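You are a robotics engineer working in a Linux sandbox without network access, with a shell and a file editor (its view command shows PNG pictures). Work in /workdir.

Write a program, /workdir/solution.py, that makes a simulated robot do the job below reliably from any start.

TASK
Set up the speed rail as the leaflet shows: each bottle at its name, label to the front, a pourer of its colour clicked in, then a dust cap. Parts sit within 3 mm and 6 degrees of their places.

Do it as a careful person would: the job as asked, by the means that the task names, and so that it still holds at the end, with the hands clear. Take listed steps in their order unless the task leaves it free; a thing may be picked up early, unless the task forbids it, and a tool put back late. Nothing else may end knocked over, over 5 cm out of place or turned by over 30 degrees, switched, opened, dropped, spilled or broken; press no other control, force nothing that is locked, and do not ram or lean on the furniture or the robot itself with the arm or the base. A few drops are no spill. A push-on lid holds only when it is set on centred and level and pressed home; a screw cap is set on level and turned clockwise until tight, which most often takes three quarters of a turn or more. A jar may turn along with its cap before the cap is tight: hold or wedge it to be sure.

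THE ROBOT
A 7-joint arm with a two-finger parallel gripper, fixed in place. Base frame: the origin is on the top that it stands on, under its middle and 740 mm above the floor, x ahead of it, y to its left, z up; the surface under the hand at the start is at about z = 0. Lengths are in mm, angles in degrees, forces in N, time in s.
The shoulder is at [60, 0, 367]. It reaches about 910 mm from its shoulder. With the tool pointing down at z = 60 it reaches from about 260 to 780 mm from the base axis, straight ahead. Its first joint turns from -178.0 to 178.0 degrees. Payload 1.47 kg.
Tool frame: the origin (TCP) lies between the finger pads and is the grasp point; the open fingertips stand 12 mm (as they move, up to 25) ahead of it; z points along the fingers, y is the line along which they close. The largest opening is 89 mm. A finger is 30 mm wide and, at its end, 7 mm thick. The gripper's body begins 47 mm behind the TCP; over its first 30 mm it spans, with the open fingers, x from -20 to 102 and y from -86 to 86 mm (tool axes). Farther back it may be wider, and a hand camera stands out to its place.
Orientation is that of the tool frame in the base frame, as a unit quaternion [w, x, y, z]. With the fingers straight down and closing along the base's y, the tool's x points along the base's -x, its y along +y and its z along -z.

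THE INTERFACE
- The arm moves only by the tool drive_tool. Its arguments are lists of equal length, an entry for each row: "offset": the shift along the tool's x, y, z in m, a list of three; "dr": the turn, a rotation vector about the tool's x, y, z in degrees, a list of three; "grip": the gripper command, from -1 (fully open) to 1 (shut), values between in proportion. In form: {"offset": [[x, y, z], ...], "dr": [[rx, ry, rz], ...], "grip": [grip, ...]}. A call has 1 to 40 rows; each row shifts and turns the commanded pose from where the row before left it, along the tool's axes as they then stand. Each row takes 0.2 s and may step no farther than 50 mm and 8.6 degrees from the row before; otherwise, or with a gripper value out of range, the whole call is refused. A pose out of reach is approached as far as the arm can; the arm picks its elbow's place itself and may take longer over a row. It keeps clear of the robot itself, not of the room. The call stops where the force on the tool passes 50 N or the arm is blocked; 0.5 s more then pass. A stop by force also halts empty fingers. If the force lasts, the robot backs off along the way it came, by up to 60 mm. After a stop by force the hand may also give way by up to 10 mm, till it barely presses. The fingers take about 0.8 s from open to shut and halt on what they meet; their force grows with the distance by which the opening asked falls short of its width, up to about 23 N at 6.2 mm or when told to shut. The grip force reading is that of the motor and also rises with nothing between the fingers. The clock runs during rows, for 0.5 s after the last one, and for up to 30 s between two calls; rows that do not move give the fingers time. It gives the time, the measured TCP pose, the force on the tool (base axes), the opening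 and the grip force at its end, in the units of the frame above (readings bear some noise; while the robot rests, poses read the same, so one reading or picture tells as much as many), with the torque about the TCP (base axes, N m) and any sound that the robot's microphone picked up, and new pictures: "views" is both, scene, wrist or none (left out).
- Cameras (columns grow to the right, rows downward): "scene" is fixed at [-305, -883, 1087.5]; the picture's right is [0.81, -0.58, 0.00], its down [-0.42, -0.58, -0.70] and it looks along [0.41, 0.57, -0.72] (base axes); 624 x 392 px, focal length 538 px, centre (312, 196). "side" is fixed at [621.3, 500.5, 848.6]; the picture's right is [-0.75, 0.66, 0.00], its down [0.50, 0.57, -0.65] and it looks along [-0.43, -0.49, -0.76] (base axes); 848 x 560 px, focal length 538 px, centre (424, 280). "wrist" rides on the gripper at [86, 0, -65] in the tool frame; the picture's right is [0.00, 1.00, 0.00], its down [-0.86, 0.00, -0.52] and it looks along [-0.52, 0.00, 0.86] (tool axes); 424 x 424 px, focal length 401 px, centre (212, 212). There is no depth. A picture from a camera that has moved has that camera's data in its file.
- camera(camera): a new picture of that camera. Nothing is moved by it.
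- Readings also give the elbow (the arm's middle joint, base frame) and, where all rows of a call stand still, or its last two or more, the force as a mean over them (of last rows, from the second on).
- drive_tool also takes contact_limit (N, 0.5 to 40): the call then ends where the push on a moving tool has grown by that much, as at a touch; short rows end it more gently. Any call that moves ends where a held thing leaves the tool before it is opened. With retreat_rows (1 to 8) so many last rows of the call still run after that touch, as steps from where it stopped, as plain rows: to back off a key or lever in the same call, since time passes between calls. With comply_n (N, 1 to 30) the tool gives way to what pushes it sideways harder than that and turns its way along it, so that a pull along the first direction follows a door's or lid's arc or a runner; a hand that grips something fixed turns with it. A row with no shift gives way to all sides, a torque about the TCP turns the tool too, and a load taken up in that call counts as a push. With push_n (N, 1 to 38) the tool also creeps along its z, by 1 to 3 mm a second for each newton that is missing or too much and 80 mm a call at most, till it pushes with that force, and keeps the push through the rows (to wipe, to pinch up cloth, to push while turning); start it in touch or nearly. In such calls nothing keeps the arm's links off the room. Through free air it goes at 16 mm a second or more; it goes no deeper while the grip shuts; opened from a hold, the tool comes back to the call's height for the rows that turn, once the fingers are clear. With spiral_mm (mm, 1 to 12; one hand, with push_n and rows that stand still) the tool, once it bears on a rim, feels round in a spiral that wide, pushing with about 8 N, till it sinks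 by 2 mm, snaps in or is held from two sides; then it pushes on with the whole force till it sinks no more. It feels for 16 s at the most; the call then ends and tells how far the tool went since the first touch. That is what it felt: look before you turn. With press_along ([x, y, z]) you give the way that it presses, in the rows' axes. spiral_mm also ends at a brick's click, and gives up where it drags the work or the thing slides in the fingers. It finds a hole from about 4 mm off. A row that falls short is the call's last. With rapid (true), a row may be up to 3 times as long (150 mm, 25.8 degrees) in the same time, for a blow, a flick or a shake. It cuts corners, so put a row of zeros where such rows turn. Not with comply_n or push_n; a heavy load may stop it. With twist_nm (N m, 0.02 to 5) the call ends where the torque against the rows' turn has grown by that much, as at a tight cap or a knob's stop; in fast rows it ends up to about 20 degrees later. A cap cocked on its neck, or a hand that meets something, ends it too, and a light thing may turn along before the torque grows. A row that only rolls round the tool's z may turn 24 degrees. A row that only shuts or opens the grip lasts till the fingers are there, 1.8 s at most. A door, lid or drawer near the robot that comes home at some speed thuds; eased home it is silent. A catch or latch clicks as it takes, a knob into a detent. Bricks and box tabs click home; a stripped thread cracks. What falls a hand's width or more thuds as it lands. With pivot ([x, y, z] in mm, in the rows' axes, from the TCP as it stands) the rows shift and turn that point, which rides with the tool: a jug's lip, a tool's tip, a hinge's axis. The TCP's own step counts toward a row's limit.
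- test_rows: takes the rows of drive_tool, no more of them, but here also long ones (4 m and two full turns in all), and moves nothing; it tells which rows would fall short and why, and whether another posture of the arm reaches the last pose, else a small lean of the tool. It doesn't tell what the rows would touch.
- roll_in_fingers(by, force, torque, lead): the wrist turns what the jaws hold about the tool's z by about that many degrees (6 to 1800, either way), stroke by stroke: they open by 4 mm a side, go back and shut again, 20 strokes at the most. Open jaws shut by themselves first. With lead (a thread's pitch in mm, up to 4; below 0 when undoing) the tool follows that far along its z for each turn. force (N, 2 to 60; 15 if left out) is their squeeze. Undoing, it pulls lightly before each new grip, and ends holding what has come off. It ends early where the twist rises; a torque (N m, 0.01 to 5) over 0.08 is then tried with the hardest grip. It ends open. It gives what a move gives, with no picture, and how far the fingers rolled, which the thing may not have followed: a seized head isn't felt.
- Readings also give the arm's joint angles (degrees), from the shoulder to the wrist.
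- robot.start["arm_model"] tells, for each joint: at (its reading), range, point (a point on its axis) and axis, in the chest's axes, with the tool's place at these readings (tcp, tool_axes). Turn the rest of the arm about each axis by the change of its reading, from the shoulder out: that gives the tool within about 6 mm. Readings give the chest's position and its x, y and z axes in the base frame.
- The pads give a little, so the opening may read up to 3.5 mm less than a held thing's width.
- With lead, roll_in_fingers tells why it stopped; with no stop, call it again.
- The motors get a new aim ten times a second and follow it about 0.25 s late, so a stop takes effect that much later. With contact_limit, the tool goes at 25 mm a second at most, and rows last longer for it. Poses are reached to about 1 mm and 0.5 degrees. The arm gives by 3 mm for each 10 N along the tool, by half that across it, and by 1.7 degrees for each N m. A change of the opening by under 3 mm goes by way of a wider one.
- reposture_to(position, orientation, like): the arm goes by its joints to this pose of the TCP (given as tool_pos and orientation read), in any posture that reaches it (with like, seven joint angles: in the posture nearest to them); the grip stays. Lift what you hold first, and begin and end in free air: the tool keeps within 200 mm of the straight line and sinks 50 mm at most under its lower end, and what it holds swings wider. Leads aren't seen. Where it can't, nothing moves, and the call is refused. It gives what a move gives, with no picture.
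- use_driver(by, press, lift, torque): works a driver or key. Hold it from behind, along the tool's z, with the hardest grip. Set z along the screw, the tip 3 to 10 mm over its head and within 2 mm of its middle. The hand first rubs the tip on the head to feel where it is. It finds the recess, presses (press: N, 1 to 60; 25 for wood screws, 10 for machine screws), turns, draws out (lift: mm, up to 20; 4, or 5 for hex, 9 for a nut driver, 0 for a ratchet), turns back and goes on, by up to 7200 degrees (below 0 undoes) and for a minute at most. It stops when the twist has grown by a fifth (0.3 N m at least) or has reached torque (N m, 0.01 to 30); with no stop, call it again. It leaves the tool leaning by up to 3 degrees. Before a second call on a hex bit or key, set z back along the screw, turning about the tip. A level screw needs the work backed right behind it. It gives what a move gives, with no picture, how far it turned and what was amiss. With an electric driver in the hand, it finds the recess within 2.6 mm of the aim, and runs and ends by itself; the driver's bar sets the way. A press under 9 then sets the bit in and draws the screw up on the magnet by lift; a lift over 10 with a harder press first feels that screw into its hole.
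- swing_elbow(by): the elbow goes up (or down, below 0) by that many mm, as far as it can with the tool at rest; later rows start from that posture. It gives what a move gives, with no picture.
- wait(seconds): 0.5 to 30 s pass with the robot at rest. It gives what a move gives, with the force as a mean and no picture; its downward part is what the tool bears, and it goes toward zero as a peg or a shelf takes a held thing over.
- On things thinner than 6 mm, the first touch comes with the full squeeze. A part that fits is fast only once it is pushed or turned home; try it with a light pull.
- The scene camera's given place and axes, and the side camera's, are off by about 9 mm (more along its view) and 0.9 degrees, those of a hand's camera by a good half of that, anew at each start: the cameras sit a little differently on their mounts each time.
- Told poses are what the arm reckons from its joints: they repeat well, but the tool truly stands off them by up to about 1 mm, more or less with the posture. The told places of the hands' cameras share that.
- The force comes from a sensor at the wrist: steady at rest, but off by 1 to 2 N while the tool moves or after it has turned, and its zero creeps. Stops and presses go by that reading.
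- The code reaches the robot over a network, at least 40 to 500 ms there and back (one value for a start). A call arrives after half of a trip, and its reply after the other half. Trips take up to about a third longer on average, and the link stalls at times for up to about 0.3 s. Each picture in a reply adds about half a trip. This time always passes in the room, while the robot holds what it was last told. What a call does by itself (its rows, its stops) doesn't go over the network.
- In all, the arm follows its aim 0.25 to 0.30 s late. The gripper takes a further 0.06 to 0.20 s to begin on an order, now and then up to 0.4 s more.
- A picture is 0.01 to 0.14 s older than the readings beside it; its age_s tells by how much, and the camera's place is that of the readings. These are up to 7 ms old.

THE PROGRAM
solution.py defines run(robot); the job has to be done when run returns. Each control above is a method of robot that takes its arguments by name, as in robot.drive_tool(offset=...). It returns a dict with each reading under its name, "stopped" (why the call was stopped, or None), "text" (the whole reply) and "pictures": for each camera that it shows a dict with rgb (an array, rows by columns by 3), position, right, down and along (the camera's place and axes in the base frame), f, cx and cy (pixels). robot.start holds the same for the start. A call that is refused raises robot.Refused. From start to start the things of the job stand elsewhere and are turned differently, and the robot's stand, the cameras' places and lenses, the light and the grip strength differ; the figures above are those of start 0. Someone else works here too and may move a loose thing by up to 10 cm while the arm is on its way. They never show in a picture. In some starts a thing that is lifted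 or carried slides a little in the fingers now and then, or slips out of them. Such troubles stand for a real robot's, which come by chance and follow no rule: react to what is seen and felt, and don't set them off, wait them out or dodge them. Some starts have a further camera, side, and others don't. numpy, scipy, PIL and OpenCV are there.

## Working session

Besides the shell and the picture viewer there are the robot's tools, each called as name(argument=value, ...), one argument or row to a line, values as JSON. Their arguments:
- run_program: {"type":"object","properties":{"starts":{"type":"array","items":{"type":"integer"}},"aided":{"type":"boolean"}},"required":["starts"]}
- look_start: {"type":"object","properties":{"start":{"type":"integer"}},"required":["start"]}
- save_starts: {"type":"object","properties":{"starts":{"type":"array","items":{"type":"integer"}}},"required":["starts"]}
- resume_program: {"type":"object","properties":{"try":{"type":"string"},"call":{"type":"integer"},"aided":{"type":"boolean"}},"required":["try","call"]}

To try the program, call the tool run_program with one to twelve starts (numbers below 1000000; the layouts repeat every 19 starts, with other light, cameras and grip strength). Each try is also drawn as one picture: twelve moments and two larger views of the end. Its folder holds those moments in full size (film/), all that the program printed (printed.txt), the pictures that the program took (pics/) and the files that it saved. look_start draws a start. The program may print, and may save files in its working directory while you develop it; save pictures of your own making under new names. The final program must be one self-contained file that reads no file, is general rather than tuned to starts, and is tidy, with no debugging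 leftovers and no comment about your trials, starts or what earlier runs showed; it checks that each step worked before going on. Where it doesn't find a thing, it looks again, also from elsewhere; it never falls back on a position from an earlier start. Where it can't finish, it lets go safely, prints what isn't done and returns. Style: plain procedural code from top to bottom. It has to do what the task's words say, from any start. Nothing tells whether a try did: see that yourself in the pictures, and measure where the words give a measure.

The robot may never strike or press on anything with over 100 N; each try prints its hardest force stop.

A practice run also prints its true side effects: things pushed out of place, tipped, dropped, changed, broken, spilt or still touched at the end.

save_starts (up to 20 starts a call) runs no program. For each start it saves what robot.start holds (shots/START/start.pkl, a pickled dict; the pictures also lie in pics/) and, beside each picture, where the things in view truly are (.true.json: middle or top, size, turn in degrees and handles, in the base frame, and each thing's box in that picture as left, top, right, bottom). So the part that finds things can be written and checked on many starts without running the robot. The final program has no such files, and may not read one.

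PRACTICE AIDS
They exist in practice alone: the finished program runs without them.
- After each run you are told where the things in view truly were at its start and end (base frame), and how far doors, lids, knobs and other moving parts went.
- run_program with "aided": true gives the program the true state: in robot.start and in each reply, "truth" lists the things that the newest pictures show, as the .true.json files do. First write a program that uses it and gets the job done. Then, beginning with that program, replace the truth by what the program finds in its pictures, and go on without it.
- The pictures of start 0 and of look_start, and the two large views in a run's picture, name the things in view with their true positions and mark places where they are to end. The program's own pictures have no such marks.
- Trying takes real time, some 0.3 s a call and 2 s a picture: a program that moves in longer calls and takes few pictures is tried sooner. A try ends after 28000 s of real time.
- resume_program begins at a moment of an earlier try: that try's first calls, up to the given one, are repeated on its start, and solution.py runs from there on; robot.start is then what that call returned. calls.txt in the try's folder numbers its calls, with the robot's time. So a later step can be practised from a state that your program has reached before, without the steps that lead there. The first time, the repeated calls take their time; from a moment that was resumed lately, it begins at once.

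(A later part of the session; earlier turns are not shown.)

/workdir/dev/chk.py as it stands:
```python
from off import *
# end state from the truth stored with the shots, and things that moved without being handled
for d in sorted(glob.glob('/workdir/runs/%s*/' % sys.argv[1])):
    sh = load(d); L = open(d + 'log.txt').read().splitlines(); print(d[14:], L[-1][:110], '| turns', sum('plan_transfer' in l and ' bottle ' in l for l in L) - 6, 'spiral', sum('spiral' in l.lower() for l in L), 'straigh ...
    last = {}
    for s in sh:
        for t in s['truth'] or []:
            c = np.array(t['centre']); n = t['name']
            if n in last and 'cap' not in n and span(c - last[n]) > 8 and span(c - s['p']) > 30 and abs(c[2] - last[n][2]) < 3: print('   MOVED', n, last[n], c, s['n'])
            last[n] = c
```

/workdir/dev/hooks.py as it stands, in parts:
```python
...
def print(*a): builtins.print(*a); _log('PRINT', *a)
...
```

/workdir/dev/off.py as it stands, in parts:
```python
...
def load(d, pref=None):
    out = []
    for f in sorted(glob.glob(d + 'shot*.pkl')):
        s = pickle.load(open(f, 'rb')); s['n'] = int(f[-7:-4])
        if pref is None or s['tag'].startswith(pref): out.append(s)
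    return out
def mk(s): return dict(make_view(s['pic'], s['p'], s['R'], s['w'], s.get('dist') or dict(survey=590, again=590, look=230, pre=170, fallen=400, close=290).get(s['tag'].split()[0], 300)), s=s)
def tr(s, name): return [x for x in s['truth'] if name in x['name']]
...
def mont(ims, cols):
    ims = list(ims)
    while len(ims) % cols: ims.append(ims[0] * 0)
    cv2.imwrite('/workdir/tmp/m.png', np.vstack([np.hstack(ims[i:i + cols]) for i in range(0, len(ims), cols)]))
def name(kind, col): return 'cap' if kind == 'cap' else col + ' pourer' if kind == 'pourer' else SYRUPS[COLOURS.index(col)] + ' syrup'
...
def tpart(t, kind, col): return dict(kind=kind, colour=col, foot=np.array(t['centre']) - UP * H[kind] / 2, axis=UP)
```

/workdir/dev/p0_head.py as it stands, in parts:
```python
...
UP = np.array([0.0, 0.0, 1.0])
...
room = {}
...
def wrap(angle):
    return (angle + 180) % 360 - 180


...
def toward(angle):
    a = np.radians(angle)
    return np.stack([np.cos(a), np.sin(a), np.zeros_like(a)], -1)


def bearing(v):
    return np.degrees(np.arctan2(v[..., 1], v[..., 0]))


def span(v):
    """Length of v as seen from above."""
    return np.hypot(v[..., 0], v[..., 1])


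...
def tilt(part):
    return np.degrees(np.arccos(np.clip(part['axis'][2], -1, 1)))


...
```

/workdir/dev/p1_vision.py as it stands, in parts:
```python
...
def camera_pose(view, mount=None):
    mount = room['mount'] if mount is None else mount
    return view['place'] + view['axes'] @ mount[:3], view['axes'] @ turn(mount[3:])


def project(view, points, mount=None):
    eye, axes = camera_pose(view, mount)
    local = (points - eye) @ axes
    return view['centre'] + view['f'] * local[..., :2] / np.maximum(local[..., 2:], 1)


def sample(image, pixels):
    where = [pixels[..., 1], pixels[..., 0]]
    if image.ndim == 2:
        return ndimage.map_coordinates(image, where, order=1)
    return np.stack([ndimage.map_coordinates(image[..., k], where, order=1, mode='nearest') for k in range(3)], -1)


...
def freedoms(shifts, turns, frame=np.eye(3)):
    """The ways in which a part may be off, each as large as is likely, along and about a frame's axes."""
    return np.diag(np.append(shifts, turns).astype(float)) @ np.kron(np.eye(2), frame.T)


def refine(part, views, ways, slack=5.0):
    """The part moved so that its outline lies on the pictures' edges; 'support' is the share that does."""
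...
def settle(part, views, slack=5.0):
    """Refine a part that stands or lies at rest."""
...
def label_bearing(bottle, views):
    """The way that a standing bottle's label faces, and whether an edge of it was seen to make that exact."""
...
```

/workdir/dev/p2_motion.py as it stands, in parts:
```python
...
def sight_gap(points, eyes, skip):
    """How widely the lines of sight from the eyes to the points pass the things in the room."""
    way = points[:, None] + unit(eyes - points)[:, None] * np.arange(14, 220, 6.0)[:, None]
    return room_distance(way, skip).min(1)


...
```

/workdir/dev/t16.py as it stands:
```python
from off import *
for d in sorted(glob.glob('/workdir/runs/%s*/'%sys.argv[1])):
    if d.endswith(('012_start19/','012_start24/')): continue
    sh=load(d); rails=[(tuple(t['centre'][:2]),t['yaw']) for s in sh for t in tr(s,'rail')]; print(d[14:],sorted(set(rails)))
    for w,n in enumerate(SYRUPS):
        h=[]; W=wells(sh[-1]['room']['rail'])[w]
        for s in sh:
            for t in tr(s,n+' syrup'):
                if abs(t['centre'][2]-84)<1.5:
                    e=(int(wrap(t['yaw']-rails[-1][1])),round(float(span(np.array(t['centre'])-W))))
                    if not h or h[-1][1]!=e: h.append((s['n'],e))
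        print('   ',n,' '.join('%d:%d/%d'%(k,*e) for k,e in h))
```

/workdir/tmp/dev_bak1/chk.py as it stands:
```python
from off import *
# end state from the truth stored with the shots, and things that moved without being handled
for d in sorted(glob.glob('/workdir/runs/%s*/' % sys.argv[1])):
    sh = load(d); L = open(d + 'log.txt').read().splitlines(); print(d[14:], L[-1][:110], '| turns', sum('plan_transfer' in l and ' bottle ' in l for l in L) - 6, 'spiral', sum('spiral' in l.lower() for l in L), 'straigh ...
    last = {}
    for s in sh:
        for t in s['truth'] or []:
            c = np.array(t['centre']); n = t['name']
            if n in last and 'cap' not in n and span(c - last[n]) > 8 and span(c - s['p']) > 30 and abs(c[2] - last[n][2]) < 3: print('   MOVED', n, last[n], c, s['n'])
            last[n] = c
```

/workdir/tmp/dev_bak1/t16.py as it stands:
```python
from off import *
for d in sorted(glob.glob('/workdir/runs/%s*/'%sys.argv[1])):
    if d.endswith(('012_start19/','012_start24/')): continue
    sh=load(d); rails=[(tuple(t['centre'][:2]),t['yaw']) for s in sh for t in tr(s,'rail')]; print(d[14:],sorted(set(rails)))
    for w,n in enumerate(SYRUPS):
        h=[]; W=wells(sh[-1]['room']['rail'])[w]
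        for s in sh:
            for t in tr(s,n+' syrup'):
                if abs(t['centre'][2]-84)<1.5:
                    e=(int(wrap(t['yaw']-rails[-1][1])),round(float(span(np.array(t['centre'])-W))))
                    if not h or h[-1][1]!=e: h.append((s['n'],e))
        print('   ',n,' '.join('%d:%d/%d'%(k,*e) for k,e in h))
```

run_program(
  starts=[44,48,41,42,45,19],
  aided=true,
)

```text
start 44: the program ran to its end; ended at 1558 s after 1081 calls; force stops 0; side effects: none; picture: runs/017_start44/film.png
truly, at the start (base frame, mm): speed rail middle [254.0, -2.0, 21.0], turned -77.0 degrees; cola syrup bottle middle [287.0, 280.0, 78.0], turned -76.0 degrees; dust cap middle [203.0, -441.0, 33.0], turned -79.0 degrees; orange syrup bottle middle [97.0, -180.0, 78.0], turned -82.0 degrees; dust cap middle [168.0, 390.0, 33.0], turned -85.0 degrees; berry syrup bottle middle [438.0, 293.0, 78.0], turned -90.0 degrees; dust cap middle [228.0, 395.0, 33.0], turned -85.0 degrees; lime syrup bottle middle [271.0, -280.0, 78.0], turned -63.0 degrees; dust cap middle [261.0, -429.0, 33.0], turned -79.0 degrees; tonic syrup bottle middle [375.0, -279.0, 78.0], turned -117.0 degrees; dust cap middle [320.0, -417.0, 33.0], turned -79.0 degrees; lemon syrup bottle middle [117.0, 275.0, 78.0], turned -103.0 degrees; dust cap middle [288.0, 400.0, 33.0], turned -85.0 degrees; brown pourer middle [192.0, -389.0, 37.0], turned -169.0 degrees; orange pourer middle [283.0, 453.0, 37.0], turned -175.0 degrees; red pourer middle [163.0, 443.0, 37.0], turned -175.0 degrees
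truly, at the end (base frame, mm): speed rail middle [254.0, -2.0, 21.0], turned -77.0 degrees; cola syrup bottle middle [212.0, 173.0, 84.0], turned -79.0 degrees; dust cap middle [296.0, -178.0, 195.0], turned 7.0 degrees; orange syrup bottle middle [229.0, 105.0, 84.0], turned -78.0 degrees; dust cap middle [228.0, 104.0, 195.0], turned -144.0 degrees; berry syrup bottle middle [246.0, 33.0, 84.0], turned -78.0 degrees; dust cap middle [246.0, 32.0, 195.0], turned -138.0 degrees; lime syrup bottle middle [263.0, -37.0, 84.0], turned -76.0 degrees; dust cap middle [278.0, -108.0, 195.0], turned 1.0 degrees; tonic syrup bottle middle [278.0, -109.0, 84.0], turned -76.0 degrees; dust cap middle [263.0, -37.0, 195.0], turned -6.0 degrees; lemon syrup bottle middle [296.0, -178.0, 84.0], turned -77.0 degrees; dust cap middle [212.0, 174.0, 195.0], turned -132.0 degrees; brown pourer middle [212.0, 173.0, 175.0], turned 70.0 degrees; orange pourer middle [229.0, 105.0, 175.0], turned 133.0 degrees; red pourer middle [246.0, 33.0, 175.0], turned 142.0 degrees
orange bottle: the bottle slipped out of the fingers
lime pourer: the pourer slipped out of the fingers
cola pourer: the pourer slipped out of the fingers
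tonic pourer: the pourer slipped out of the fingers
The speed rail is set up.

start 48: the program ran to its end; ended at 1499 s after 969 calls; force stops 0; side effects: none; picture: runs/017_start48/film.png
truly, at the start (base frame, mm): speed rail middle [236.0, 45.0, 21.0], turned -93.0 degrees; cola syrup bottle middle [285.0, 318.0, 78.0], turned -86.0 degrees; dust cap middle [171.0, -395.0, 33.0], turned 18.0 degrees; orange syrup bottle middle [129.0, -185.0, 78.0], turned -91.0 degrees; dust cap middle [138.0, 405.0, 33.0], turned -95.0 degrees; berry syrup bottle middle [375.0, 265.0, 78.0], turned -102.0 degrees; dust cap middle [197.0, 400.0, 33.0], turned -95.0 degrees; lime syrup bottle middle [287.0, -230.0, 78.0], turned -59.0 degrees; dust cap middle [235.0, -386.0, 33.0], turned -69.0 degrees; tonic syrup bottle middle [435.0, -220.0, 78.0], turned -123.0 degrees; dust cap middle [291.0, -365.0, 33.0], turned -69.0 degrees; lemon syrup bottle middle [119.0, 288.0, 78.0], turned -157.0 degrees; dust cap middle [245.0, 378.0, 33.0], turned -154.0 degrees; brown pourer middle [160.0, -358.0, 37.0], turned -159.0 degrees; orange pourer middle [262.0, 448.0, 37.0], turned 175.0 degrees; red pourer middle [142.0, 458.0, 37.0], turned 175.0 degrees
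truly, at the end (base frame, mm): speed rail middle [236.0, 45.0, 21.0], turned -93.0 degrees; cola syrup bottle middle [246.0, 225.0, 84.0], turned -93.0 degrees; dust cap middle [227.0, -135.0, 195.0], turned 87.0 degrees; orange syrup bottle middle [243.0, 155.0, 84.0], turned -93.0 degrees; dust cap middle [243.0, 154.0, 195.0], turned -176.0 degrees; berry syrup bottle middle [238.0, 80.0, 84.0], turned -93.0 degrees; dust cap middle [238.0, 80.0, 195.0], turned -170.0 degrees; lime syrup bottle middle [234.0, 9.0, 84.0], turned -94.0 degrees; dust cap middle [230.0, -63.0, 195.0], turned -7.0 degrees; tonic syrup bottle middle [230.0, -63.0, 84.0], turned -94.0 degrees; dust cap middle [234.0, 9.0, 195.0], turned -13.0 degrees; lemon syrup bottle middle [226.0, -135.0, 84.0], turned -94.0 degrees; dust cap middle [456.0, 119.0, 22.0], turned 151.0 degrees; brown pourer middle [246.0, 225.0, 175.0], turned -91.0 degrees; orange pourer middle [243.0, 155.0, 175.0], turned -128.0 degrees; red pourer middle [238.0, 80.0, 175.0], turned 70.0 degrees
orange pourer: the pourer slipped out of the fingers
orange pourer: the pourer is no longer where it was
lime cap: the cap slipped out of the fingers
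cola cap: the hand can't find it
cola cap: the hand can't find it
Not done: cola cap

start 41: the program ran to its end; ended at 1491 s after 991 calls; force stops 0; side effects: none; picture: runs/017_start41/film.png
truly, at the start (base frame, mm): speed rail middle [252.0, 103.0, 21.0], turned -102.0 degrees; cola syrup bottle middle [287.0, 380.0, 78.0], turned -76.0 degrees; dust cap middle [227.0, -326.0, 33.0], turned 66.0 degrees; orange syrup bottle middle [172.0, -177.0, 78.0], turned -101.0 degrees; dust cap middle [237.0, 519.0, 33.0], turned -109.0 degrees; berry syrup bottle middle [386.0, 354.0, 78.0], turned -92.0 degrees; dust cap middle [294.0, 500.0, 33.0], turned -109.0 degrees; lime syrup bottle middle [267.0, -182.0, 78.0], turned -61.0 degrees; dust cap middle [266.0, -346.0, 33.0], turned -116.0 degrees; tonic syrup bottle middle [352.0, -173.0, 78.0], turned -115.0 degrees; dust cap middle [303.0, -379.0, 33.0], turned -153.0 degrees; lemon syrup bottle middle [88.0, 393.0, 78.0], turned -117.0 degrees; dust cap middle [350.0, 480.0, 33.0], turned -109.0 degrees; brown pourer middle [235.0, -273.0, 37.0], turned 154.0 degrees; orange pourer middle [368.0, 530.0, 37.0], turned 161.0 degrees; red pourer middle [255.0, 570.0, 37.0], turned 161.0 degrees
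truly, at the end (base frame, mm): speed rail middle [252.0, 103.0, 21.0], turned -102.0 degrees; cola syrup bottle middle [290.0, 279.0, 84.0], turned -103.0 degrees; dust cap middle [284.0, -26.0, 21.0], turned 110.0 degrees; orange syrup bottle middle [276.0, 208.0, 84.0], turned -103.0 degrees; dust cap middle [277.0, 209.0, 195.0], turned 166.0 degrees; berry syrup bottle middle [258.0, 138.0, 84.0], turned -103.0 degrees; dust cap middle [259.0, 138.0, 195.0], turned 160.0 degrees; lime syrup bottle middle [244.0, 68.0, 84.0], turned -104.0 degrees; dust cap middle [229.0, -3.0, 195.0], turned -68.0 degrees; tonic syrup bottle middle [228.0, -3.0, 84.0], turned -103.0 degrees; dust cap middle [214.0, -75.0, 195.0], turned -105.0 degrees; lemon syrup bottle middle [213.0, -74.0, 84.0], turned -103.0 degrees; dust cap middle [245.0, 68.0, 195.0], turned 178.0 degrees; brown pourer middle [290.0, 279.0, 175.0], turned -125.0 degrees; orange pourer middle [276.0, 208.0, 175.0], turned 52.0 degrees; red pourer middle [258.0, 138.0, 175.0], turned 66.0 degrees
lemon bottle: the bottle slipped out of the fingers
orange bottle: the bottle slipped out of the fingers
cola pourer: the pourer slipped out of the fingers
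tonic cap: the cap slipped out of the fingers
berry cap: the cap slipped out of the fingers
cola cap: the hand can't get at it
cola cap: the hand can't get at it
Not done: cola cap

start 42: the program ran to its end; ended at 1240 s after 729 calls; force stops 0; side effects: none; picture: runs/017_start42/film.png
truly, at the start (base frame, mm): speed rail middle [293.0, 48.0, 21.0], turned -84.0 degrees; cola syrup bottle middle [287.0, 330.0, 78.0], turned -76.0 degrees; dust cap middle [243.0, -414.0, 33.0], turned -123.0 degrees; orange syrup bottle middle [113.0, -199.0, 78.0], turned -127.0 degrees; dust cap middle [200.0, 468.0, 33.0], turned -115.0 degrees; berry syrup bottle middle [448.0, 335.0, 78.0], turned -95.0 degrees; dust cap middle [255.0, 428.0, 33.0], turned 17.0 degrees; lime syrup bottle middle [287.0, -230.0, 78.0], turned -59.0 degrees; dust cap middle [318.0, -389.0, 33.0], turned -84.0 degrees; tonic syrup bottle middle [427.0, -228.0, 78.0], turned -93.0 degrees; dust cap middle [395.0, -398.0, 33.0], turned -46.0 degrees; lemon syrup bottle middle [77.0, 280.0, 78.0], turned -120.0 degrees; dust cap middle [308.0, 417.0, 33.0], turned -115.0 degrees; brown pourer middle [253.0, -343.0, 37.0], turned -174.0 degrees; orange pourer middle [331.0, 465.0, 37.0], turned 155.0 degrees; red pourer middle [222.0, 516.0, 37.0], turned 155.0 degrees
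truly, at the end (base frame, mm): speed rail middle [293.0, 48.0, 21.0], turned -84.0 degrees; cola syrup bottle middle [273.0, 228.0, 84.0], turned -85.0 degrees; dust cap middle [273.0, 228.0, 195.0], turned -51.0 degrees; orange syrup bottle middle [281.0, 156.0, 84.0], turned -84.0 degrees; dust cap middle [282.0, 156.0, 195.0], turned 179.0 degrees; berry syrup bottle middle [289.0, 85.0, 84.0], turned -85.0 degrees; dust cap middle [301.0, 259.0, 51.0], turned 16.0 degrees; lime syrup bottle middle [298.0, 12.0, 84.0], turned -84.0 degrees; dust cap middle [299.0, 12.0, 195.0], turned -24.0 degrees; tonic syrup bottle middle [306.0, -60.0, 84.0], turned -84.0 degrees; dust cap middle [307.0, -61.0, 195.0], turned 8.0 degrees; lemon syrup bottle middle [440.0, 73.0, 24.0], turned 1.0 degrees; dust cap middle [290.0, 85.0, 195.0], turned -170.0 degrees; brown pourer middle [273.0, 228.0, 175.0], turned -108.0 degrees; orange pourer middle [281.0, 156.0, 175.0], turned 112.0 degrees; red pourer middle [289.0, 85.0, 175.0], turned 77.0 degrees
lemon bottle: the bottle slipped out of the fingers
lemon bottle: the hand can't get at it
lemon bottle: the hand can't get at it
orange cap: the cap slipped out of the fingers
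Not done: lemon bottle, lemon pourer, lemon cap

start 45: the program ran to its end; ended at 1506 s after 900 calls; force stops 0; side effects: none; picture: runs/017_start45/film.png
truly, at the start (base frame, mm): speed rail middle [275.0, 0.0, 21.0], turned -86.0 degrees; cola syrup bottle middle [377.0, 186.0, 78.0], turned -87.0 degrees; dust cap middle [249.0, -428.0, 33.0], turned -102.0 degrees; orange syrup bottle middle [127.0, -187.0, 78.0], turned -85.0 degrees; dust cap middle [178.0, 358.0, 33.0], turned 101.0 degrees; berry syrup bottle middle [290.0, 282.0, 78.0], turned -70.0 degrees; dust cap middle [239.0, 366.0, 33.0], turned -92.0 degrees; lime syrup bottle middle [154.0, -278.0, 78.0], turned -48.0 degrees; dust cap middle [307.0, -441.0, 33.0], turned -102.0 degrees; tonic syrup bottle middle [447.0, -264.0, 78.0], turned -91.0 degrees; dust cap middle [366.0, -454.0, 33.0], turned -102.0 degrees; lemon syrup bottle middle [103.0, 258.0, 78.0], turned -146.0 degrees; dust cap middle [299.0, 364.0, 33.0], turned -92.0 degrees; brown pourer middle [260.0, -376.0, 37.0], turned 168.0 degrees; orange pourer middle [300.0, 417.0, 37.0], turned 178.0 degrees; red pourer middle [180.0, 420.0, 37.0], turned 178.0 degrees
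truly, at the end (base frame, mm): speed rail middle [275.0, 0.0, 21.0], turned -86.0 degrees; cola syrup bottle middle [262.0, 179.0, 84.0], turned -87.0 degrees; dust cap middle [283.0, -107.0, 195.0], turned -32.0 degrees; orange syrup bottle middle [266.0, 107.0, 84.0], turned -83.0 degrees; dust cap middle [261.0, 180.0, 195.0], turned 33.0 degrees; berry syrup bottle middle [272.0, 37.0, 84.0], turned -88.0 degrees; dust cap middle [267.0, 108.0, 195.0], turned -153.0 degrees; lime syrup bottle middle [147.0, -9.0, 24.0], turned -159.0 degrees; dust cap middle [307.0, -441.0, 33.0], turned -102.0 degrees; tonic syrup bottle middle [283.0, -108.0, 84.0], turned -85.0 degrees; dust cap middle [366.0, -454.0, 33.0], turned -102.0 degrees; lemon syrup bottle middle [288.0, -179.0, 84.0], turned -87.0 degrees; dust cap middle [272.0, 37.0, 195.0], turned -141.0 degrees; brown pourer middle [262.0, 179.0, 175.0], turned -122.0 degrees; orange pourer middle [266.0, 107.0, 175.0], turned 117.0 degrees; red pourer middle [272.0, 37.0, 175.0], turned 141.0 degrees
lime bottle: the bottle slipped out of the fingers
lime bottle: the hand can't find it
lemon bottle: the bottle slipped out of the fingers
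lime bottle: the hand can't find it
lemon pourer: the pourer slipped out of the fingers
lemon pourer: the pourer slipped out of the fingers
lemon pourer: the hand can't get at it
lemon pourer: the hand can't get at it
Not done: lime bottle, lime pourer, lemon pourer, lime cap, lemon cap

start 19: the program ran to its end; ended at 1771 s after 1067 calls; force stops 0; side effects: none; picture: runs/017_start19/film.png
truly, at the start (base frame, mm): speed rail middle [253.0, -99.0, 21.0], turned -88.0 degrees; cola syrup bottle middle [287.0, 180.0, 78.0], turned -76.0 degrees; dust cap middle [246.0, -575.0, 33.0], turned 161.0 degrees; orange syrup bottle middle [69.0, -249.0, 78.0], turned -124.0 degrees; dust cap middle [279.0, 296.0, 33.0], turned -170.0 degrees; berry syrup bottle middle [422.0, 179.0, 78.0], turned -112.0 degrees; dust cap middle [325.0, 289.0, 33.0], turned -79.0 degrees; lime syrup bottle middle [288.0, -379.0, 78.0], turned -60.0 degrees; dust cap middle [291.0, -550.0, 33.0], turned -82.0 degrees; tonic syrup bottle middle [385.0, -367.0, 78.0], turned -89.0 degrees; dust cap middle [350.0, -542.0, 33.0], turned -82.0 degrees; lemon syrup bottle middle [120.0, 336.0, 24.0], turned 175.0 degrees; dust cap middle [384.0, 300.0, 33.0], turned -79.0 degrees; brown pourer middle [224.0, -505.0, 37.0], turned -172.0 degrees; orange pourer middle [374.0, 352.0, 37.0], turned -169.0 degrees; red pourer middle [256.0, 329.0, 37.0], turned -169.0 degrees
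truly, at the end (base frame, mm): speed rail middle [253.0, -99.0, 21.0], turned -88.0 degrees; cola syrup bottle middle [246.0, 81.0, 84.0], turned -89.0 degrees; dust cap middle [255.0, -136.0, 195.0], turned -142.0 degrees; orange syrup bottle middle [248.0, 7.0, 84.0], turned -89.0 degrees; dust cap middle [588.0, 147.0, 9.0], turned 21.0 degrees; berry syrup bottle middle [252.0, -64.0, 84.0], turned -89.0 degrees; dust cap middle [249.0, 8.0, 196.0], turned -127.0 degrees; lime syrup bottle middle [255.0, -136.0, 84.0], turned -88.0 degrees; dust cap middle [247.0, 81.0, 195.0], turned 22.0 degrees; tonic syrup bottle middle [259.0, -208.0, 84.0], turned -88.0 degrees; dust cap middle [423.0, 3.0, 9.0], turned 152.0 degrees; lemon syrup bottle middle [261.0, -280.0, 84.0], turned -89.0 degrees; dust cap middle [253.0, -65.0, 195.0], turned -118.0 degrees; brown pourer middle [246.0, 81.0, 175.0], turned -75.0 degrees; orange pourer middle [249.0, 8.0, 176.0], turned 119.0 degrees; red pourer middle [252.0, -64.0, 175.0], turned 74.0 degrees
orange cap: the cap slipped out of the fingers
orange cap: the cap slipped out of the fingers
cola cap: the cap slipped out of the fingers
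tonic cap: the cap slipped out of the fingers
tonic cap: the hand can't get at it
lemon cap: the hand can't get at it
tonic cap: the hand can't get at it
lemon cap: the hand can't get at it
Not done: tonic cap, lemon cap
```

```bash
cd /workdir; for f in runs/017*/log.txt; do echo $f; grep "left the tool\|INJECT\|plan_rearr.*None\|straighten\|REACH\|blocked" $f | cut -c1-150; done; cd dev; python chk.py 017
```

```text
runs/017_start19/log.txt
 1067 c626 INJECT cap [304.2, 235.8, 141.0]
 1290 c765 INJECT cap [400.2, 12.6, 262.4]
 1467 c869 INJECT cap [457.1, 79.0, 162.0]
 1515 c900 plan_rearranging [black cap [432.9, 21.8, 9.2] t90 b-116 s0.62/0.91] -> None
 1536 c911 plan_rearranging [black cap [432.8, 22.2, 8.9] t89 b-116 s0.63/0.96] -> None
 1712 c1021 plan_rearranging [black cap [433.1, 22.1, 9.7] t90 b-116 s0.62/0.92] -> None
 1766 c1055 plan_rearranging [black cap [433.6, 21.9, 9.5] t91 b-116 s0.65/0.91] -> None
runs/017_start41/log.txt
  391 c231 INJECT bottle [381.8, 108.8, 352.1]
  888 c559   ! [390.8, -78.8, 153.6] off 0.4 [-33, 5, 14, 141, 11, 48, 24] [0.0, 0.0, -0.3] w 0.0 stopped in row 6: the held thing left the tool; the 
 1093 c697 INJECT cap [260.5, -15.6, 277.7]
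 1274 c821 INJECT cap [316.1, 387.9, 155.4]
runs/017_start42/log.txt
  348 c187 INJECT bottle [394.3, -61.7, 348.1]
  404 c213 plan_rearranging [yellow bottle [434.0, -7.4, 22.3] t87 b80 s0.81/0.54] -> None
  520 c285 plan_rearranging [yellow bottle [439.2, -5.5, 27.1] t92 b88 s0.83/0.86] -> None
 1033 c598 INJECT cap [316.3, 222.9, 252.0]
runs/017_start44/log.txt
  169 c94 INJECT bottle [393.6, -63.1, 353.0]
  832 c557 INJECT pourer [261.6, -37.5, 210.1]
  908 c611 INJECT pourer [377.0, 124.5, 206.2]
 1060 c710 INJECT pourer [277.6, -108.1, 214.1]
runs/017_start45/log.txt
  171 c90 INJECT bottle [277.3, -36.3, 347.7]
  534 c288 INJECT bottle [293.3, 246.4, 349.8]
 1083 c626 INJECT pourer [358.0, 298.6, 140.9]
 1185 c682 INJECT pourer [500.0, 124.1, 221.1]
 1227 c708 plan_rearranging [yellow pourer [421.9, 18.2, 5.2] t68 b-37 s0.81/0.96] -> None
 1280 c743 plan_rearranging [yellow pourer [422.2, 18.3, 6.5] t68 b-37 s0.81/0.96] -> None
runs/017_start48/log.txt
  706 c428 INJECT pourer [244.6, 155.6, 218.8]
 1040 c644 INJECT cap [323.8, 55.6, 261.9]
017_start19/  1771 c1056 PRINT Not done: tonic cap, lemon cap | turns 3 spiral 0 straighten 0 cross 12 reach 0
   MOVED lemon syrup bottle [120. 336.  24.] [126. 491.  24.] 50
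017_start41/  1491 c981 PRINT Not done: cola cap | turns 2 spiral 0 straighten 0 cross 10 reach 0
017_start42/  1239 c725 PRINT Not done: lemon bottle, lemon pourer, lemon cap | turns 0 spiral 0 straighten 0 cross 5 reach 0
017_start44/  1558 c1077 PRINT The speed rail is set up. | turns 9 spiral 0 straighten 0 cross 5 reach 0
   MOVED brown pourer [448. 130.  15.] [454. 335.  14.] 142
017_start45/  1506 c893 PRINT Not done: lime bottle, lime pourer, lemon pourer, lime cap, lemon cap | turns 1 spiral 0 straighten 0 cross 8 reach 0
   MOVED lemon syrup bottle [182. 257.  24.] [ 61. 521.  24.] 94
017_start48/  1499 c960 PRINT Not done: cola cap | turns 0 spiral 0 straighten 0 cross 9 reach 0
```

```bash
cd /workdir; grep -B5 -m1 "lemon bottle: the bottle slipped" runs/017_start41/log.txt | cut -c1-200; grep -B4 "cap slipped" runs/017_start19/log.txt | cut -c1-180 | grep -v "fit_part\|locate"; grep "read_label\|plan_transfer.* bottle\|fit_part" runs/017_start44/log.txt | sed 's/t0 b[-0-9]* //' | cut -c1-150 | head -48; cd dev; python t16.py 017_start44
```

```text
  136 c75 locate [, bottle, 5] -> [yellow bottle [88.1, 393.0, -0.7] t0 b0 s0.90/0.75, [v21, v22]]
  138 c77   refine read_label [v21, v22, v23] yellow bottle [88.2, 392.9, -0.7] t0 b0 s0.93/0.73 moved [0.1, -0.1, 0.0]
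  138 c77 read_label [, yellow bottle [88.2, 392.9, -0.7] t0 b0 s0.93/0.73, [v21, v22]] -> True
  138 c77 plan_transfer [yellow bottle [88.2, 392.9, -0.7] t0 b0 s0.93/0.73, 5] -> [[[88.2, 392.9, 158.3], h-22/l18], 26.5, -6.4]
  145 c82   refine pick_up [v24] yellow bottle [88.3, 393.4, -0.7] t0 b0 s0.81/0.91 moved [0.1, 0.5, 0.0]
  151 c85 PRINT lemon bottle: the bottle slipped out of the fingers
 1053 c618 plan_transfer [black cap [279.4, 295.7, 12.6] t0 b0 s0.77/0.97, 1] -> [[[279.4, 295.7, 55.6], h24/l18], 18.5, 2.2]
 1059 c622   refine pick_up [v123] black cap [280.0, 295.5, 12.6] t0 b0 s0.72/0.93 moved [0.6, -0.2, -0.0]
 1067 c626   ! [304.2, 235.8, 141.0] off 0.9 [42, 8, -1, 140, 8, 48, 14] [0.2, 0.0, -0.5] w 28.1  thud 
 1067 c626 INJECT cap [304.2, 235.8, 141.0]
 1067 c626 PRINT orange cap: the cap slipped out of the fingers
--
 1107 c653 plan_transfer [black cap [294.0, 267.9, 13.0] t0 b0 s0.79/0.98, 1] -> [[[294.0, 267.9, 56.0], h48/l18], 18.5, 2.2]
 1113 c657   refine pick_up [v134] black cap [294.4, 267.8, 13.0] t0 b0 s0.75/0.89 moved [0.3, -0.1, -0.0]
 1124 c662   ! [367.8, 83.2, 240.0] off 1.1 [28, -8, -12, 138, -1, 66, 2] [0.1, 0.2, 0.4] w 0.0  thud 
 1124 c662 PRINT orange cap: the cap slipped out of the fingers
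--
 1266 c752 plan_transfer [black cap [349.2, -542.2, 12.4] t0 b0 s0.93/0.95, 0] -> [[[349.2, -542.2, 55.4], h-24/l18], 18.5, 2.2]
 1270 c755   refine pick_up [v157] black cap [348.1, -542.4, 12.5] t0 b0 s0.87/0.92 moved [-1.1, -0.1, 0.0]
 1290 c765   ! [400.2, 12.6, 262.4] off 0.6 [-14, -5, 15, 132, 3, 71, 3] [0.0, -0.2, -0.3] w 28.1  thud 
 1290 c765 INJECT cap [400.2, 12.6, 262.4]
 1290 c765 PRINT cola cap: the cap slipped out of the fingers
--
 1444 c859 plan_rearranging [black cap [396.6, 14.6, 9.3] t88 b57 s0.71/0.97] -> [[[398.5, 17.6, 30.2], h-123/l-12], 18.5, 0.0, False]
 1457 c865   refine pick_up [v180] black cap [396.9, 14.5, 9.3] t88 b57 s0.76/0.88 moved [0.4, -0.1, -0.0]
 1464 c868 > set_down [, [527.8, 229.2, 30.1], h-60/l-12]
 1467 c869 INJECT cap [457.1, 79.0, 162.0]
 1467 c869 PRINT tonic cap: the cap slipped out of the fingers
   54 c32 > fit_part [, bottle, 2]
   88 c40 read_label [, red bottle [437.3, 293.1, 0.0] s0.91/0.90, [v14, v15]] -> True
   88 c40 plan_transfer [red bottle [437.3, 293.1, 0.0] s0.91/0.90, 2] -> [[[437.3, 293.1, 159.0], h1/l18], 26.5, 13.1]
  121 c62   refine read_label [v19] red bottle [245.0, 32.8, 6.0] s0.75/0.89 moved [-0.9, -0.4, -0.0]
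  121 c62 read_label [, red bottle [245.0, 32.8, 6.0] s0.75/0.89, []] -> True
  121 c62 plan_transfer [red bottle [245.0, 32.8, 6.0] s0.75/0.89, 2, None] -> [[[245.0, 32.8, 165.0], h7/l18], 26.5, 13.1]
  140 c76   refine read_label [v21] red bottle [246.1, 33.5, 6.0] s0.75/0.89 moved [0.1, 0.4, -0.0]
  140 c76 read_label [, red bottle [246.1, 33.5, 6.0] s0.75/0.89, []] -> True
  140 c76 > fit_part [, bottle, 1]
  154 c85 read_label [, orange bottle [97.3, -179.4, -0.2] s0.78/0.84, [v22, v23]] -> True
  154 c85 plan_transfer [orange bottle [97.3, -179.4, -0.2] s0.78/0.84, 1] -> [[[97.3, -179.4, 158.8], h-34/l18], 26.5, -28.9]
  261 c143 read_label [, orange bottle [458.7, 336.3, 0.3] s0.87/0.87, [v36, v37]] -> True
  261 c143 plan_transfer [orange bottle [458.7, 336.3, 0.3] s0.87/0.87, 1] -> [[[458.7, 336.3, 159.3], h-26/l18], 26.5, 13.1]
  290 c164   refine read_label [v41] orange bottle [229.5, 104.1, 6.0] s0.75/0.81 moved [-0.1, 0.8, -0.0]
  290 c164 read_label [, orange bottle [229.5, 104.1, 6.0] s0.75/0.81, []] -> True
  290 c164 > fit_part [, bottle, 3]
  305 c175   refine read_label [v42, v43, v44] green bottle [270.4, -280.1, -0.4] s0.94/0.85 moved [-0.0, 0.0, 0.0]
  305 c175 read_label [, green bottle [270.4, -280.1, -0.4] s0.94/0.85, [v42, v43]] -> True
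  305 c175 plan_transfer [green bottle [270.4, -280.1, -0.4] s0.94/0.85, 3] -> [[[270.4, -280.1, 158.6], h26/l18], 26.5, 13.1]
  338 c198   refine read_label [v48] green bottle [262.2, -37.4, 6.0] s0.75/0.78 moved [-0.1, -0.4, -0.0]
  338 c198 read_label [, green bottle [262.2, -37.4, 6.0] s0.75/0.78, []] -> True
  338 c198 > fit_part [, bottle, 0]
  352 c209   refine read_label [v49, v50, v51] brown bottle [286.8, 279.5, -0.2] s0.76/0.86 moved [0.1, 0.0, -0.0]
  352 c209 read_label [, brown bottle [286.8, 279.5, -0.2] s0.76/0.86, [v49, v50]] -> True
  352 c209 plan_transfer [brown bottle [286.8, 279.5, -0.2] s0.76/0.86, 0] -> [[[286.8, 279.5, 158.8], h16/l18], 26.5, 13.1]
  381 c230   refine read_label [v55] brown bottle [211.4, 173.4, 6.0] s0.30/0.74 moved [-1.9, -0.0, -0.0]
  381 c230 read_label [, brown bottle [211.4, 173.4, 6.0] s0.30/0.74, []] -> True
  381 c230 > fit_part [, bottle, 4]
  400 c243   refine read_label [v56, v57, v58] blue bottle [374.4, -278.8, 0.1] s0.94/0.87 moved [0.2, -0.0, 0.0]
  400 c243 read_label [, blue bottle [374.4, -278.8, 0.1] s0.94/0.87, [v56, v57]] -> True
  400 c243 plan_transfer [blue bottle [374.4, -278.8, 0.1] s0.94/0.87, 4] -> [[[374.4, -278.8, 159.1], h-28/l18], 26.5, 13.1]
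  431 c265   refine read_label [v62] blue bottle [277.4, -107.9, 6.0] s0.75/0.79 moved [-1.2, -0.8, -0.0]
  431 c265 read_label [, blue bottle [277.4, -107.9, 6.0] s0.75/0.79, []] -> True
  431 c265 > fit_part [, bottle, 5]
  447 c277   refine read_label [v63, v64, v65] yellow bottle [117.0, 274.9, 0.2] s0.92/0.86 moved [0.0, -0.0, 0.0]
  447 c277 read_label [, yellow bottle [117.0, 274.9, 0.2] s0.92/0.86, [v63, v64]] -> True
  447 c277 plan_transfer [yellow bottle [117.0, 274.9, 0.2] s0.92/0.86, 5] -> [[[117.0, 274.9, 159.2], h-12/l18], 26.5, 13.1]
  486 c304   refine read_label [v69] yellow bottle [294.2, -177.5, 6.0] s0.72/0.88 moved [-0.7, -0.3, -0.0]
  486 c304 read_label [, yellow bottle [294.2, -177.5, 6.0] s0.72/0.88, []] -> True
  486 c304 plan_transfer [yellow bottle [294.2, -177.5, 6.0] s0.72/0.88, 5, None] -> [[[294.2, -177.5, 165.0], h10/l18], 26.5, 13.1]
  506 c318   refine read_label [v71] yellow bottle [295.3, -177.2, 6.0] s0.73/0.83 moved [0.4, -0.0, 0.0]
  506 c318 read_label [, yellow bottle [295.3, -177.2, 6.0] s0.73/0.83, []] -> True
  506 c318 > fit_part [, bottle, 0]
  515 c325   refine read_label [v73] brown bottle [211.3, 173.2, 6.0] s0.31/0.75 moved [-0.1, -0.1, -0.0]
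  515 c325 read_label [, brown bottle [211.3, 173.2, 6.0] s0.31/0.75, []] -> True
  515 c325 > fit_part [, bottle, 1]
  522 c331   refine read_label [v75] orange bottle [229.4, 104.0, 6.0] s0.59/0.85 moved [-0.2, -0.1, 0.0]
  522 c331 read_label [, orange bottle [229.4, 104.0, 6.0] s0.59/0.85, []] -> True
017_start44/ [((254.0, -2.0), -77.0)]
    cola 54:-2/1
    orange 40:-1/1 110:-1/2
    berry 18:-5/0 21:1/1 94:24/1 97:48/1 100:73/0 103:97/0 106:121/1 176:-1/0
    lime 47:1/1
    tonic 61:1/1 153:1/2
    lemon 68:-2/1 71:0/1
```

```bash
cd /workdir; grep -A32 -m1 "fit_part \[, pourer, 2" runs/017_start44/log.txt | sed 's/t0 b[-0-9]* //' | cut -c1-170 | tail -22; python dev/shots.py 017_start44 3 1 21 91 92
```

```text
  628 c408 is_seen [, red pourer [246.6, 33.5, 142.0] s0.00/0.94, 2] -> True
  634 c413   refine read_label [v91] red bottle [245.9, 33.7, 6.0] s0.67/0.74 moved [-0.8, 0.2, -0.0]
  637 c416   refine read_label [v91, v92] red bottle [246.1, 33.5, 6.0] s0.68/0.77 moved [0.3, -0.2, -0.0]
  637 c416 read_label [, red bottle [246.1, 33.5, 6.0] s0.68/0.77, []] -> True
  637 c416 plan_transfer [red bottle [246.1, 33.5, 6.0] s0.68/0.77, 2, [171, 27]] -> [[[246.1, 33.5, 177.0], h-10/l18], 27, 13.1]
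  644 c421   refine pick_up [v93] red bottle [246.2, 33.4, 6.0] s0.58/0.78 moved [0.1, -0.1, 0.0]
  652 c425   ! [246.9, 33.5, 176.8] off 4.0 [12, -26, -1, 167, -1, 56, -1] [-0.4, -0.2, 0.1] w 27.7 stopped in row 5: the force on the tool changed by as much as was aske
  654 c427 let_go [] -> red bottle [246.9, 33.5, 5.8] s0.58/0.79
  660 c432   refine read_label [v94] red bottle [246.4, 33.1, 6.0] s0.67/0.78 moved [0.5, -0.1, -0.0]
  663 c435   refine read_label [v94, v95] red bottle [246.7, 32.9, 6.0] s0.68/0.77 moved [0.3, -0.1, -0.0]
  663 c435 read_label [, red bottle [246.7, 32.9, 6.0] s0.68/0.77, []] -> True
  663 c435 plan_transfer [red bottle [246.7, 32.9, 6.0] s0.68/0.77, 2, [171, 27]] -> [[[246.7, 32.9, 177.0], h-10/l18], 27, 13.1]
  670 c440   refine pick_up [v96] red bottle [246.6, 32.6, 6.0] s0.59/0.81 moved [-0.0, -0.4, -0.0]
  677 c444   ! [246.7, 33.9, 176.8] off 3.8 [12, -25, -1, 167, -1, 57, -1] [-0.3, 0.2, 0.0] w 27.7 stopped in row 5: the force on the tool changed by as much as was aske 
  679 c446 let_go [] -> red bottle [246.7, 33.6, 5.6] s0.59/0.80
  685 c451   refine read_label [v97] red bottle [245.8, 33.8, 6.0] s0.69/0.78 moved [-0.1, 0.6, -0.0]
  688 c454   refine read_label [v97, v98] red bottle [246.1, 33.7, 5.9] s0.68/0.77 moved [0.3, -0.1, -0.0]
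  688 c454 read_label [, red bottle [246.1, 33.7, 5.9] s0.68/0.77, []] -> True
  688 c454 plan_transfer [red bottle [246.1, 33.7, 5.9] s0.68/0.77, 2, [171, 27]] -> [[[246.1, 33.7, 176.9], h-12/l18], 27, 13.1]
  695 c459   refine pick_up [v99] red bottle [246.2, 33.7, 5.9] s0.58/0.76 moved [0.1, 0.0, -0.0]
  703 c463   ! [246.6, 33.4, 176.8] off 4.1 [12, -25, -1, 167, -1, 57, -1] [-0.8, 0.1, -0.1] w 27.7 stopped in row 5: the force on the tool changed by as much as was aske
  705 c465 let_go [] -> red bottle [246.1, 33.7, 6.0] s0.58/0.78
```

View /workdir/tmp/m.png

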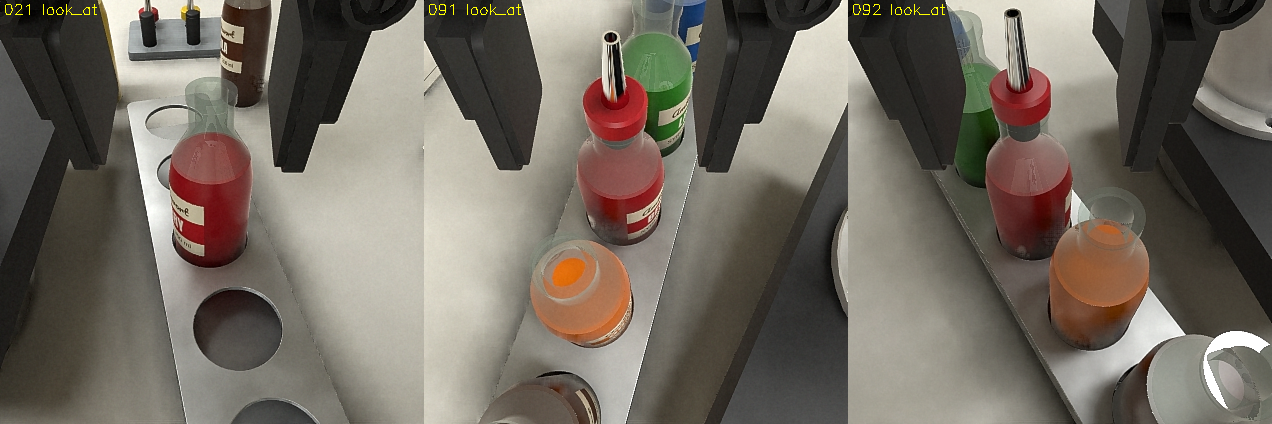

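```bash
cd /workdir/dev; cat t18.py; cat > t27.py <<'E'
from off import *
d='/workdir/runs/017_start44/'; ims=[]
for n in (21,91,92,94,95):
    s=pickle.load(open(d+'shot%03d.pkl'%n,'rb')); room.update(s['room']); v=mk(s); b=room['seated']['bottle',2]; b.update(refine(b,[v],freedoms([1,1,.05],[0,0,0]),4))
    eye=camera_pose(v)[0]; a0=bearing(eye-b['foot']); A=a0+np.arange(-90,90,.5); Z=np.arange(120,40,-.5)
    P=b['foot']+26.1*toward(A)+Z[:,None,None]*UP
    im=np.ascontiguousarray(np.clip(sample(v['rgb'],project(v,P))/room['white']*230,0,255).astype(np.uint8)[...,::-1])
    g=sight_gap(b['foot']+26.1*toward(A)+85*UP,eye,[b]); im[-6:,g<=1]=(255,0,255)
    for z in (82,93,100,102): im[int((120-z)*2),:12]=(0,255,0)
    ims.append(im); print(n,wrap(a0-room['rail'][2]+90),wrap(label_bearing(b,[v])[0]-room['rail'][2]+90),label_bearing(b,[v])[1],[t['yaw'] for t in tr(s,'berry')])
mont(ims,3)
E
python t27.py
```

```text
from off import *
E=[]; ims=[]
for d in sorted(glob.glob('/workdir/runs/%s*/'%sys.argv[1])):
    if d.endswith(('012_start19/','012_start24/')): continue
    sh=load(d); out=[]
    for s in sh[13:]:
        if s['tag']!='look_at': continue
        room.update(s['room']); v=mk(s)
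        for p in room['loose']+list(room['seated'].values()):
            if p['kind']=='bottle' and tilt(p)<5 and np.abs(project(v,p['foot']+70*UP)-212).max()<60:
                t=tr(s,name('bottle',p['colour']))
                if not t: continue
                p.update(settle(p,[v],12) if not any(p is q for q in room['seated'].values()) else refine(p,[v],freedoms([1,1,.05],[0,0,0]),4))
                if span(p['foot']-t[0]['centre'])>2: p['foot']=tpart(t[0],'bottle',0)['foot']
                L,ex=label_bearing(p,[v]); e=wrap(L-t[0]['yaw']+90); out.append('%d:'%s['n']+('%.1f'%e if ex else '(%d)'%e))
                if ex: E.append(e)
                if ex and abs(e)>2.7: im=crop(v,[p],p['foot']+85*UP,75,270); cv2.putText(im,'%s %d %d'%(d[-5:],s['n'],e),(3,14),0,.5,(0,255,255)); ims.append(im)
    if len(sys.argv)>2: print(d[14:],*out)
E=np.array(E); print(len(E),E.mean(),E.std(),np.sort(np.abs(E))[-10:])
if ims: mont(ims[:15],5)
21 75.9724483723399 0.7022224982324587 True [-76.0]
91 -69.66480603822225 -28.097777501767496 False [-76.0]
92 -115.53101581361818 -14.097777501767496 False [-76.0]
94 -69.85839467082445 -27.597777501767496 False [-53.0]
95 -115.1158002171448 -14.097777501767496 False [-53.0]
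```

View /workdir/tmp/m.png

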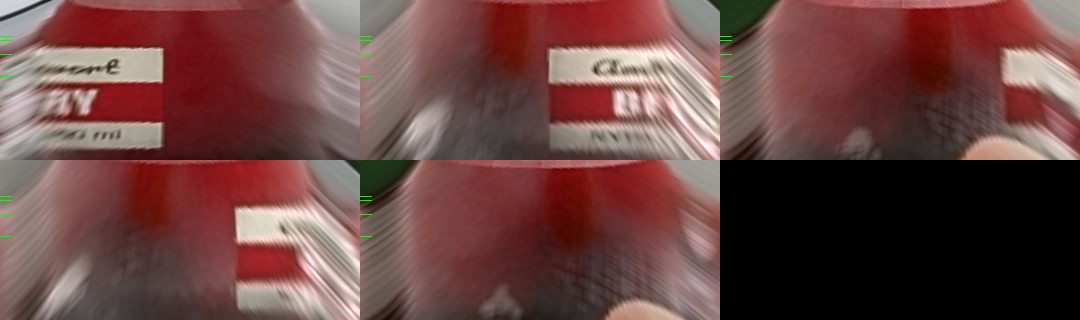

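```bash
cd /workdir/dev; cat > t28.py <<'E'
from off import *
# collect label views with truth
D=[]
for d in sorted(glob.glob('/workdir/runs/01[2347]_*/')):
    if d.endswith(('012_start19/','012_start24/')): continue
    for s in load(d)[13:]:
        if s['tag']!='look_at' or s['dist'] in (240,260,200): continue
        room['trays']=[]; room.update(s['room']); v=mk(s)
        for p in room['loose']+list(room['seated'].values()):
            if p['kind']=='bottle' and tilt(p)<5 and np.abs(project(v,p['foot']+70*UP)-212).max()<60:
                t=tr(s,name('bottle',p['colour']))
                if not t or t[0]['centre'][2]<70: continue
                p.update(settle(p,[v],12) if not any(p is q for q in room['seated'].values()) else refine(p,[v],freedoms([1,1,.05],[0,0,0]),4))
                if span(p['foot']-t[0]['centre'])>2: p['foot']=tpart(t[0],'bottle',0)['foot']
                D.append((d,s,p,t[0]['yaw']-90))
pickle.dump(D,open('/workdir/tmp/L.pkl','wb')); print(len(D))
E
python t28.py; cat > t29.py <<'E'
from off import *
D=pickle.load(open('/workdir/tmp/L.pkl','rb')); Z=np.arange(70,106); X=[];Y=[];C=[]
for d,s,p,f in D:
    room['trays']=[]; room.update(s['room']); v=mk(s); eye=camera_pose(v)[0]
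    A=bearing(eye-p['foot'])+np.arange(-54,55,4.); P=p['foot']+26.1*toward(A)+Z[:,None,None]*UP; px=project(v,P)
    ok=(sample(v['free'],px).min(0)>.9)&(sight_gap(P[15],eye,[p])>1)&(np.abs(np.abs(wrap(A-f))-66.7)>5)
    X.append((sample(v['rgb'],px)/room['white']).min(2).T[ok]); Y.append((np.abs(wrap(A-f))<66.7)[ok]); C+=[p['colour']]*ok.sum()
X=np.concatenate(X);Y=np.concatenate(Y); z=lambda *a:X[:,np.array(a)-70]
print(X[Y].mean(0),X[~Y].mean(0))
band=np.sort(z(82,85,88,91,93),1)[:,2:].mean(1); bare=z(100,102).mean(1); top=z(92,93,94).mean(1); b2=z(99,100).mean(1); t2=z(91,93,95).max(1)
for n,F in dict(old=(band-bare)/(band+.05),band=band,diff=band-bare,top=(top-b2)/(top+.05),topd=top-b2,top3=(top-b2)/(top+.3),t2=(t2-b2)/(t2+.3),mn=(np.minimum(band,t2)-b2)/(t2+.3)).items():
    th=np.linspace(0,.8,161); e=np.array([(F[Y]<t).mean()+(F[~Y]>t).mean() for t in th]); print(n,np.percentile(F[Y],[.5,2,10,50]),np.percentile(F[~Y],[50,90,98,99.5]),th[e.argmin()],e.min().round(4))
E
python t29.py
```

```text
848
[0.35 0.35 0.35 0.36 0.35 0.3  0.25 0.25 0.36 0.61 0.82 0.86 0.85 0.78 0.68 0.64 0.66 0.72 0.78 0.79 0.8  0.84 0.86 0.86 0.86 0.84 0.64 0.36 0.24 0.21 0.2  0.19 0.19 0.19 0.19 0.19] [0.25 0.25 0.25 0.25 0.24 0.24 0.24 0.24 0.24 0.23 0.23 0.23 0.23 0.23 0.22 0.22 0.22 0.22 0.22 0.22 0.21 0.21 0.21 0.21 0.21 0.21 0.2  0.2  0.2  0.2  0.2  0.2  0.2  0.2  0.2  0.2 ]
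old [0.35 0.52 0.63 0.74] [0.09 0.22 0.36 0.45] 0.445 0.0151
band [0.52 0.61 0.7  0.87] [0.22 0.34 0.44 0.52] 0.52 0.0091
diff [0.25 0.39 0.53 0.68] [0.03 0.07 0.11 0.15] 0.22 0.0036
top [0.3  0.48 0.62 0.73] [0.03 0.12 0.21 0.29] 0.34 0.0078
topd [0.19 0.37 0.52 0.67] [0.01 0.03 0.06 0.07] 0.105 0.0037
top3 [0.22 0.36 0.48 0.57] [0.02 0.06 0.1  0.14] 0.185 0.0047
t2 [0.24 0.38 0.49 0.58] [0.03 0.08 0.13 0.17] 0.22 0.0047
mn [0.23 0.36 0.47 0.56] [0.03 0.08 0.13 0.16] 0.215 0.0048
```

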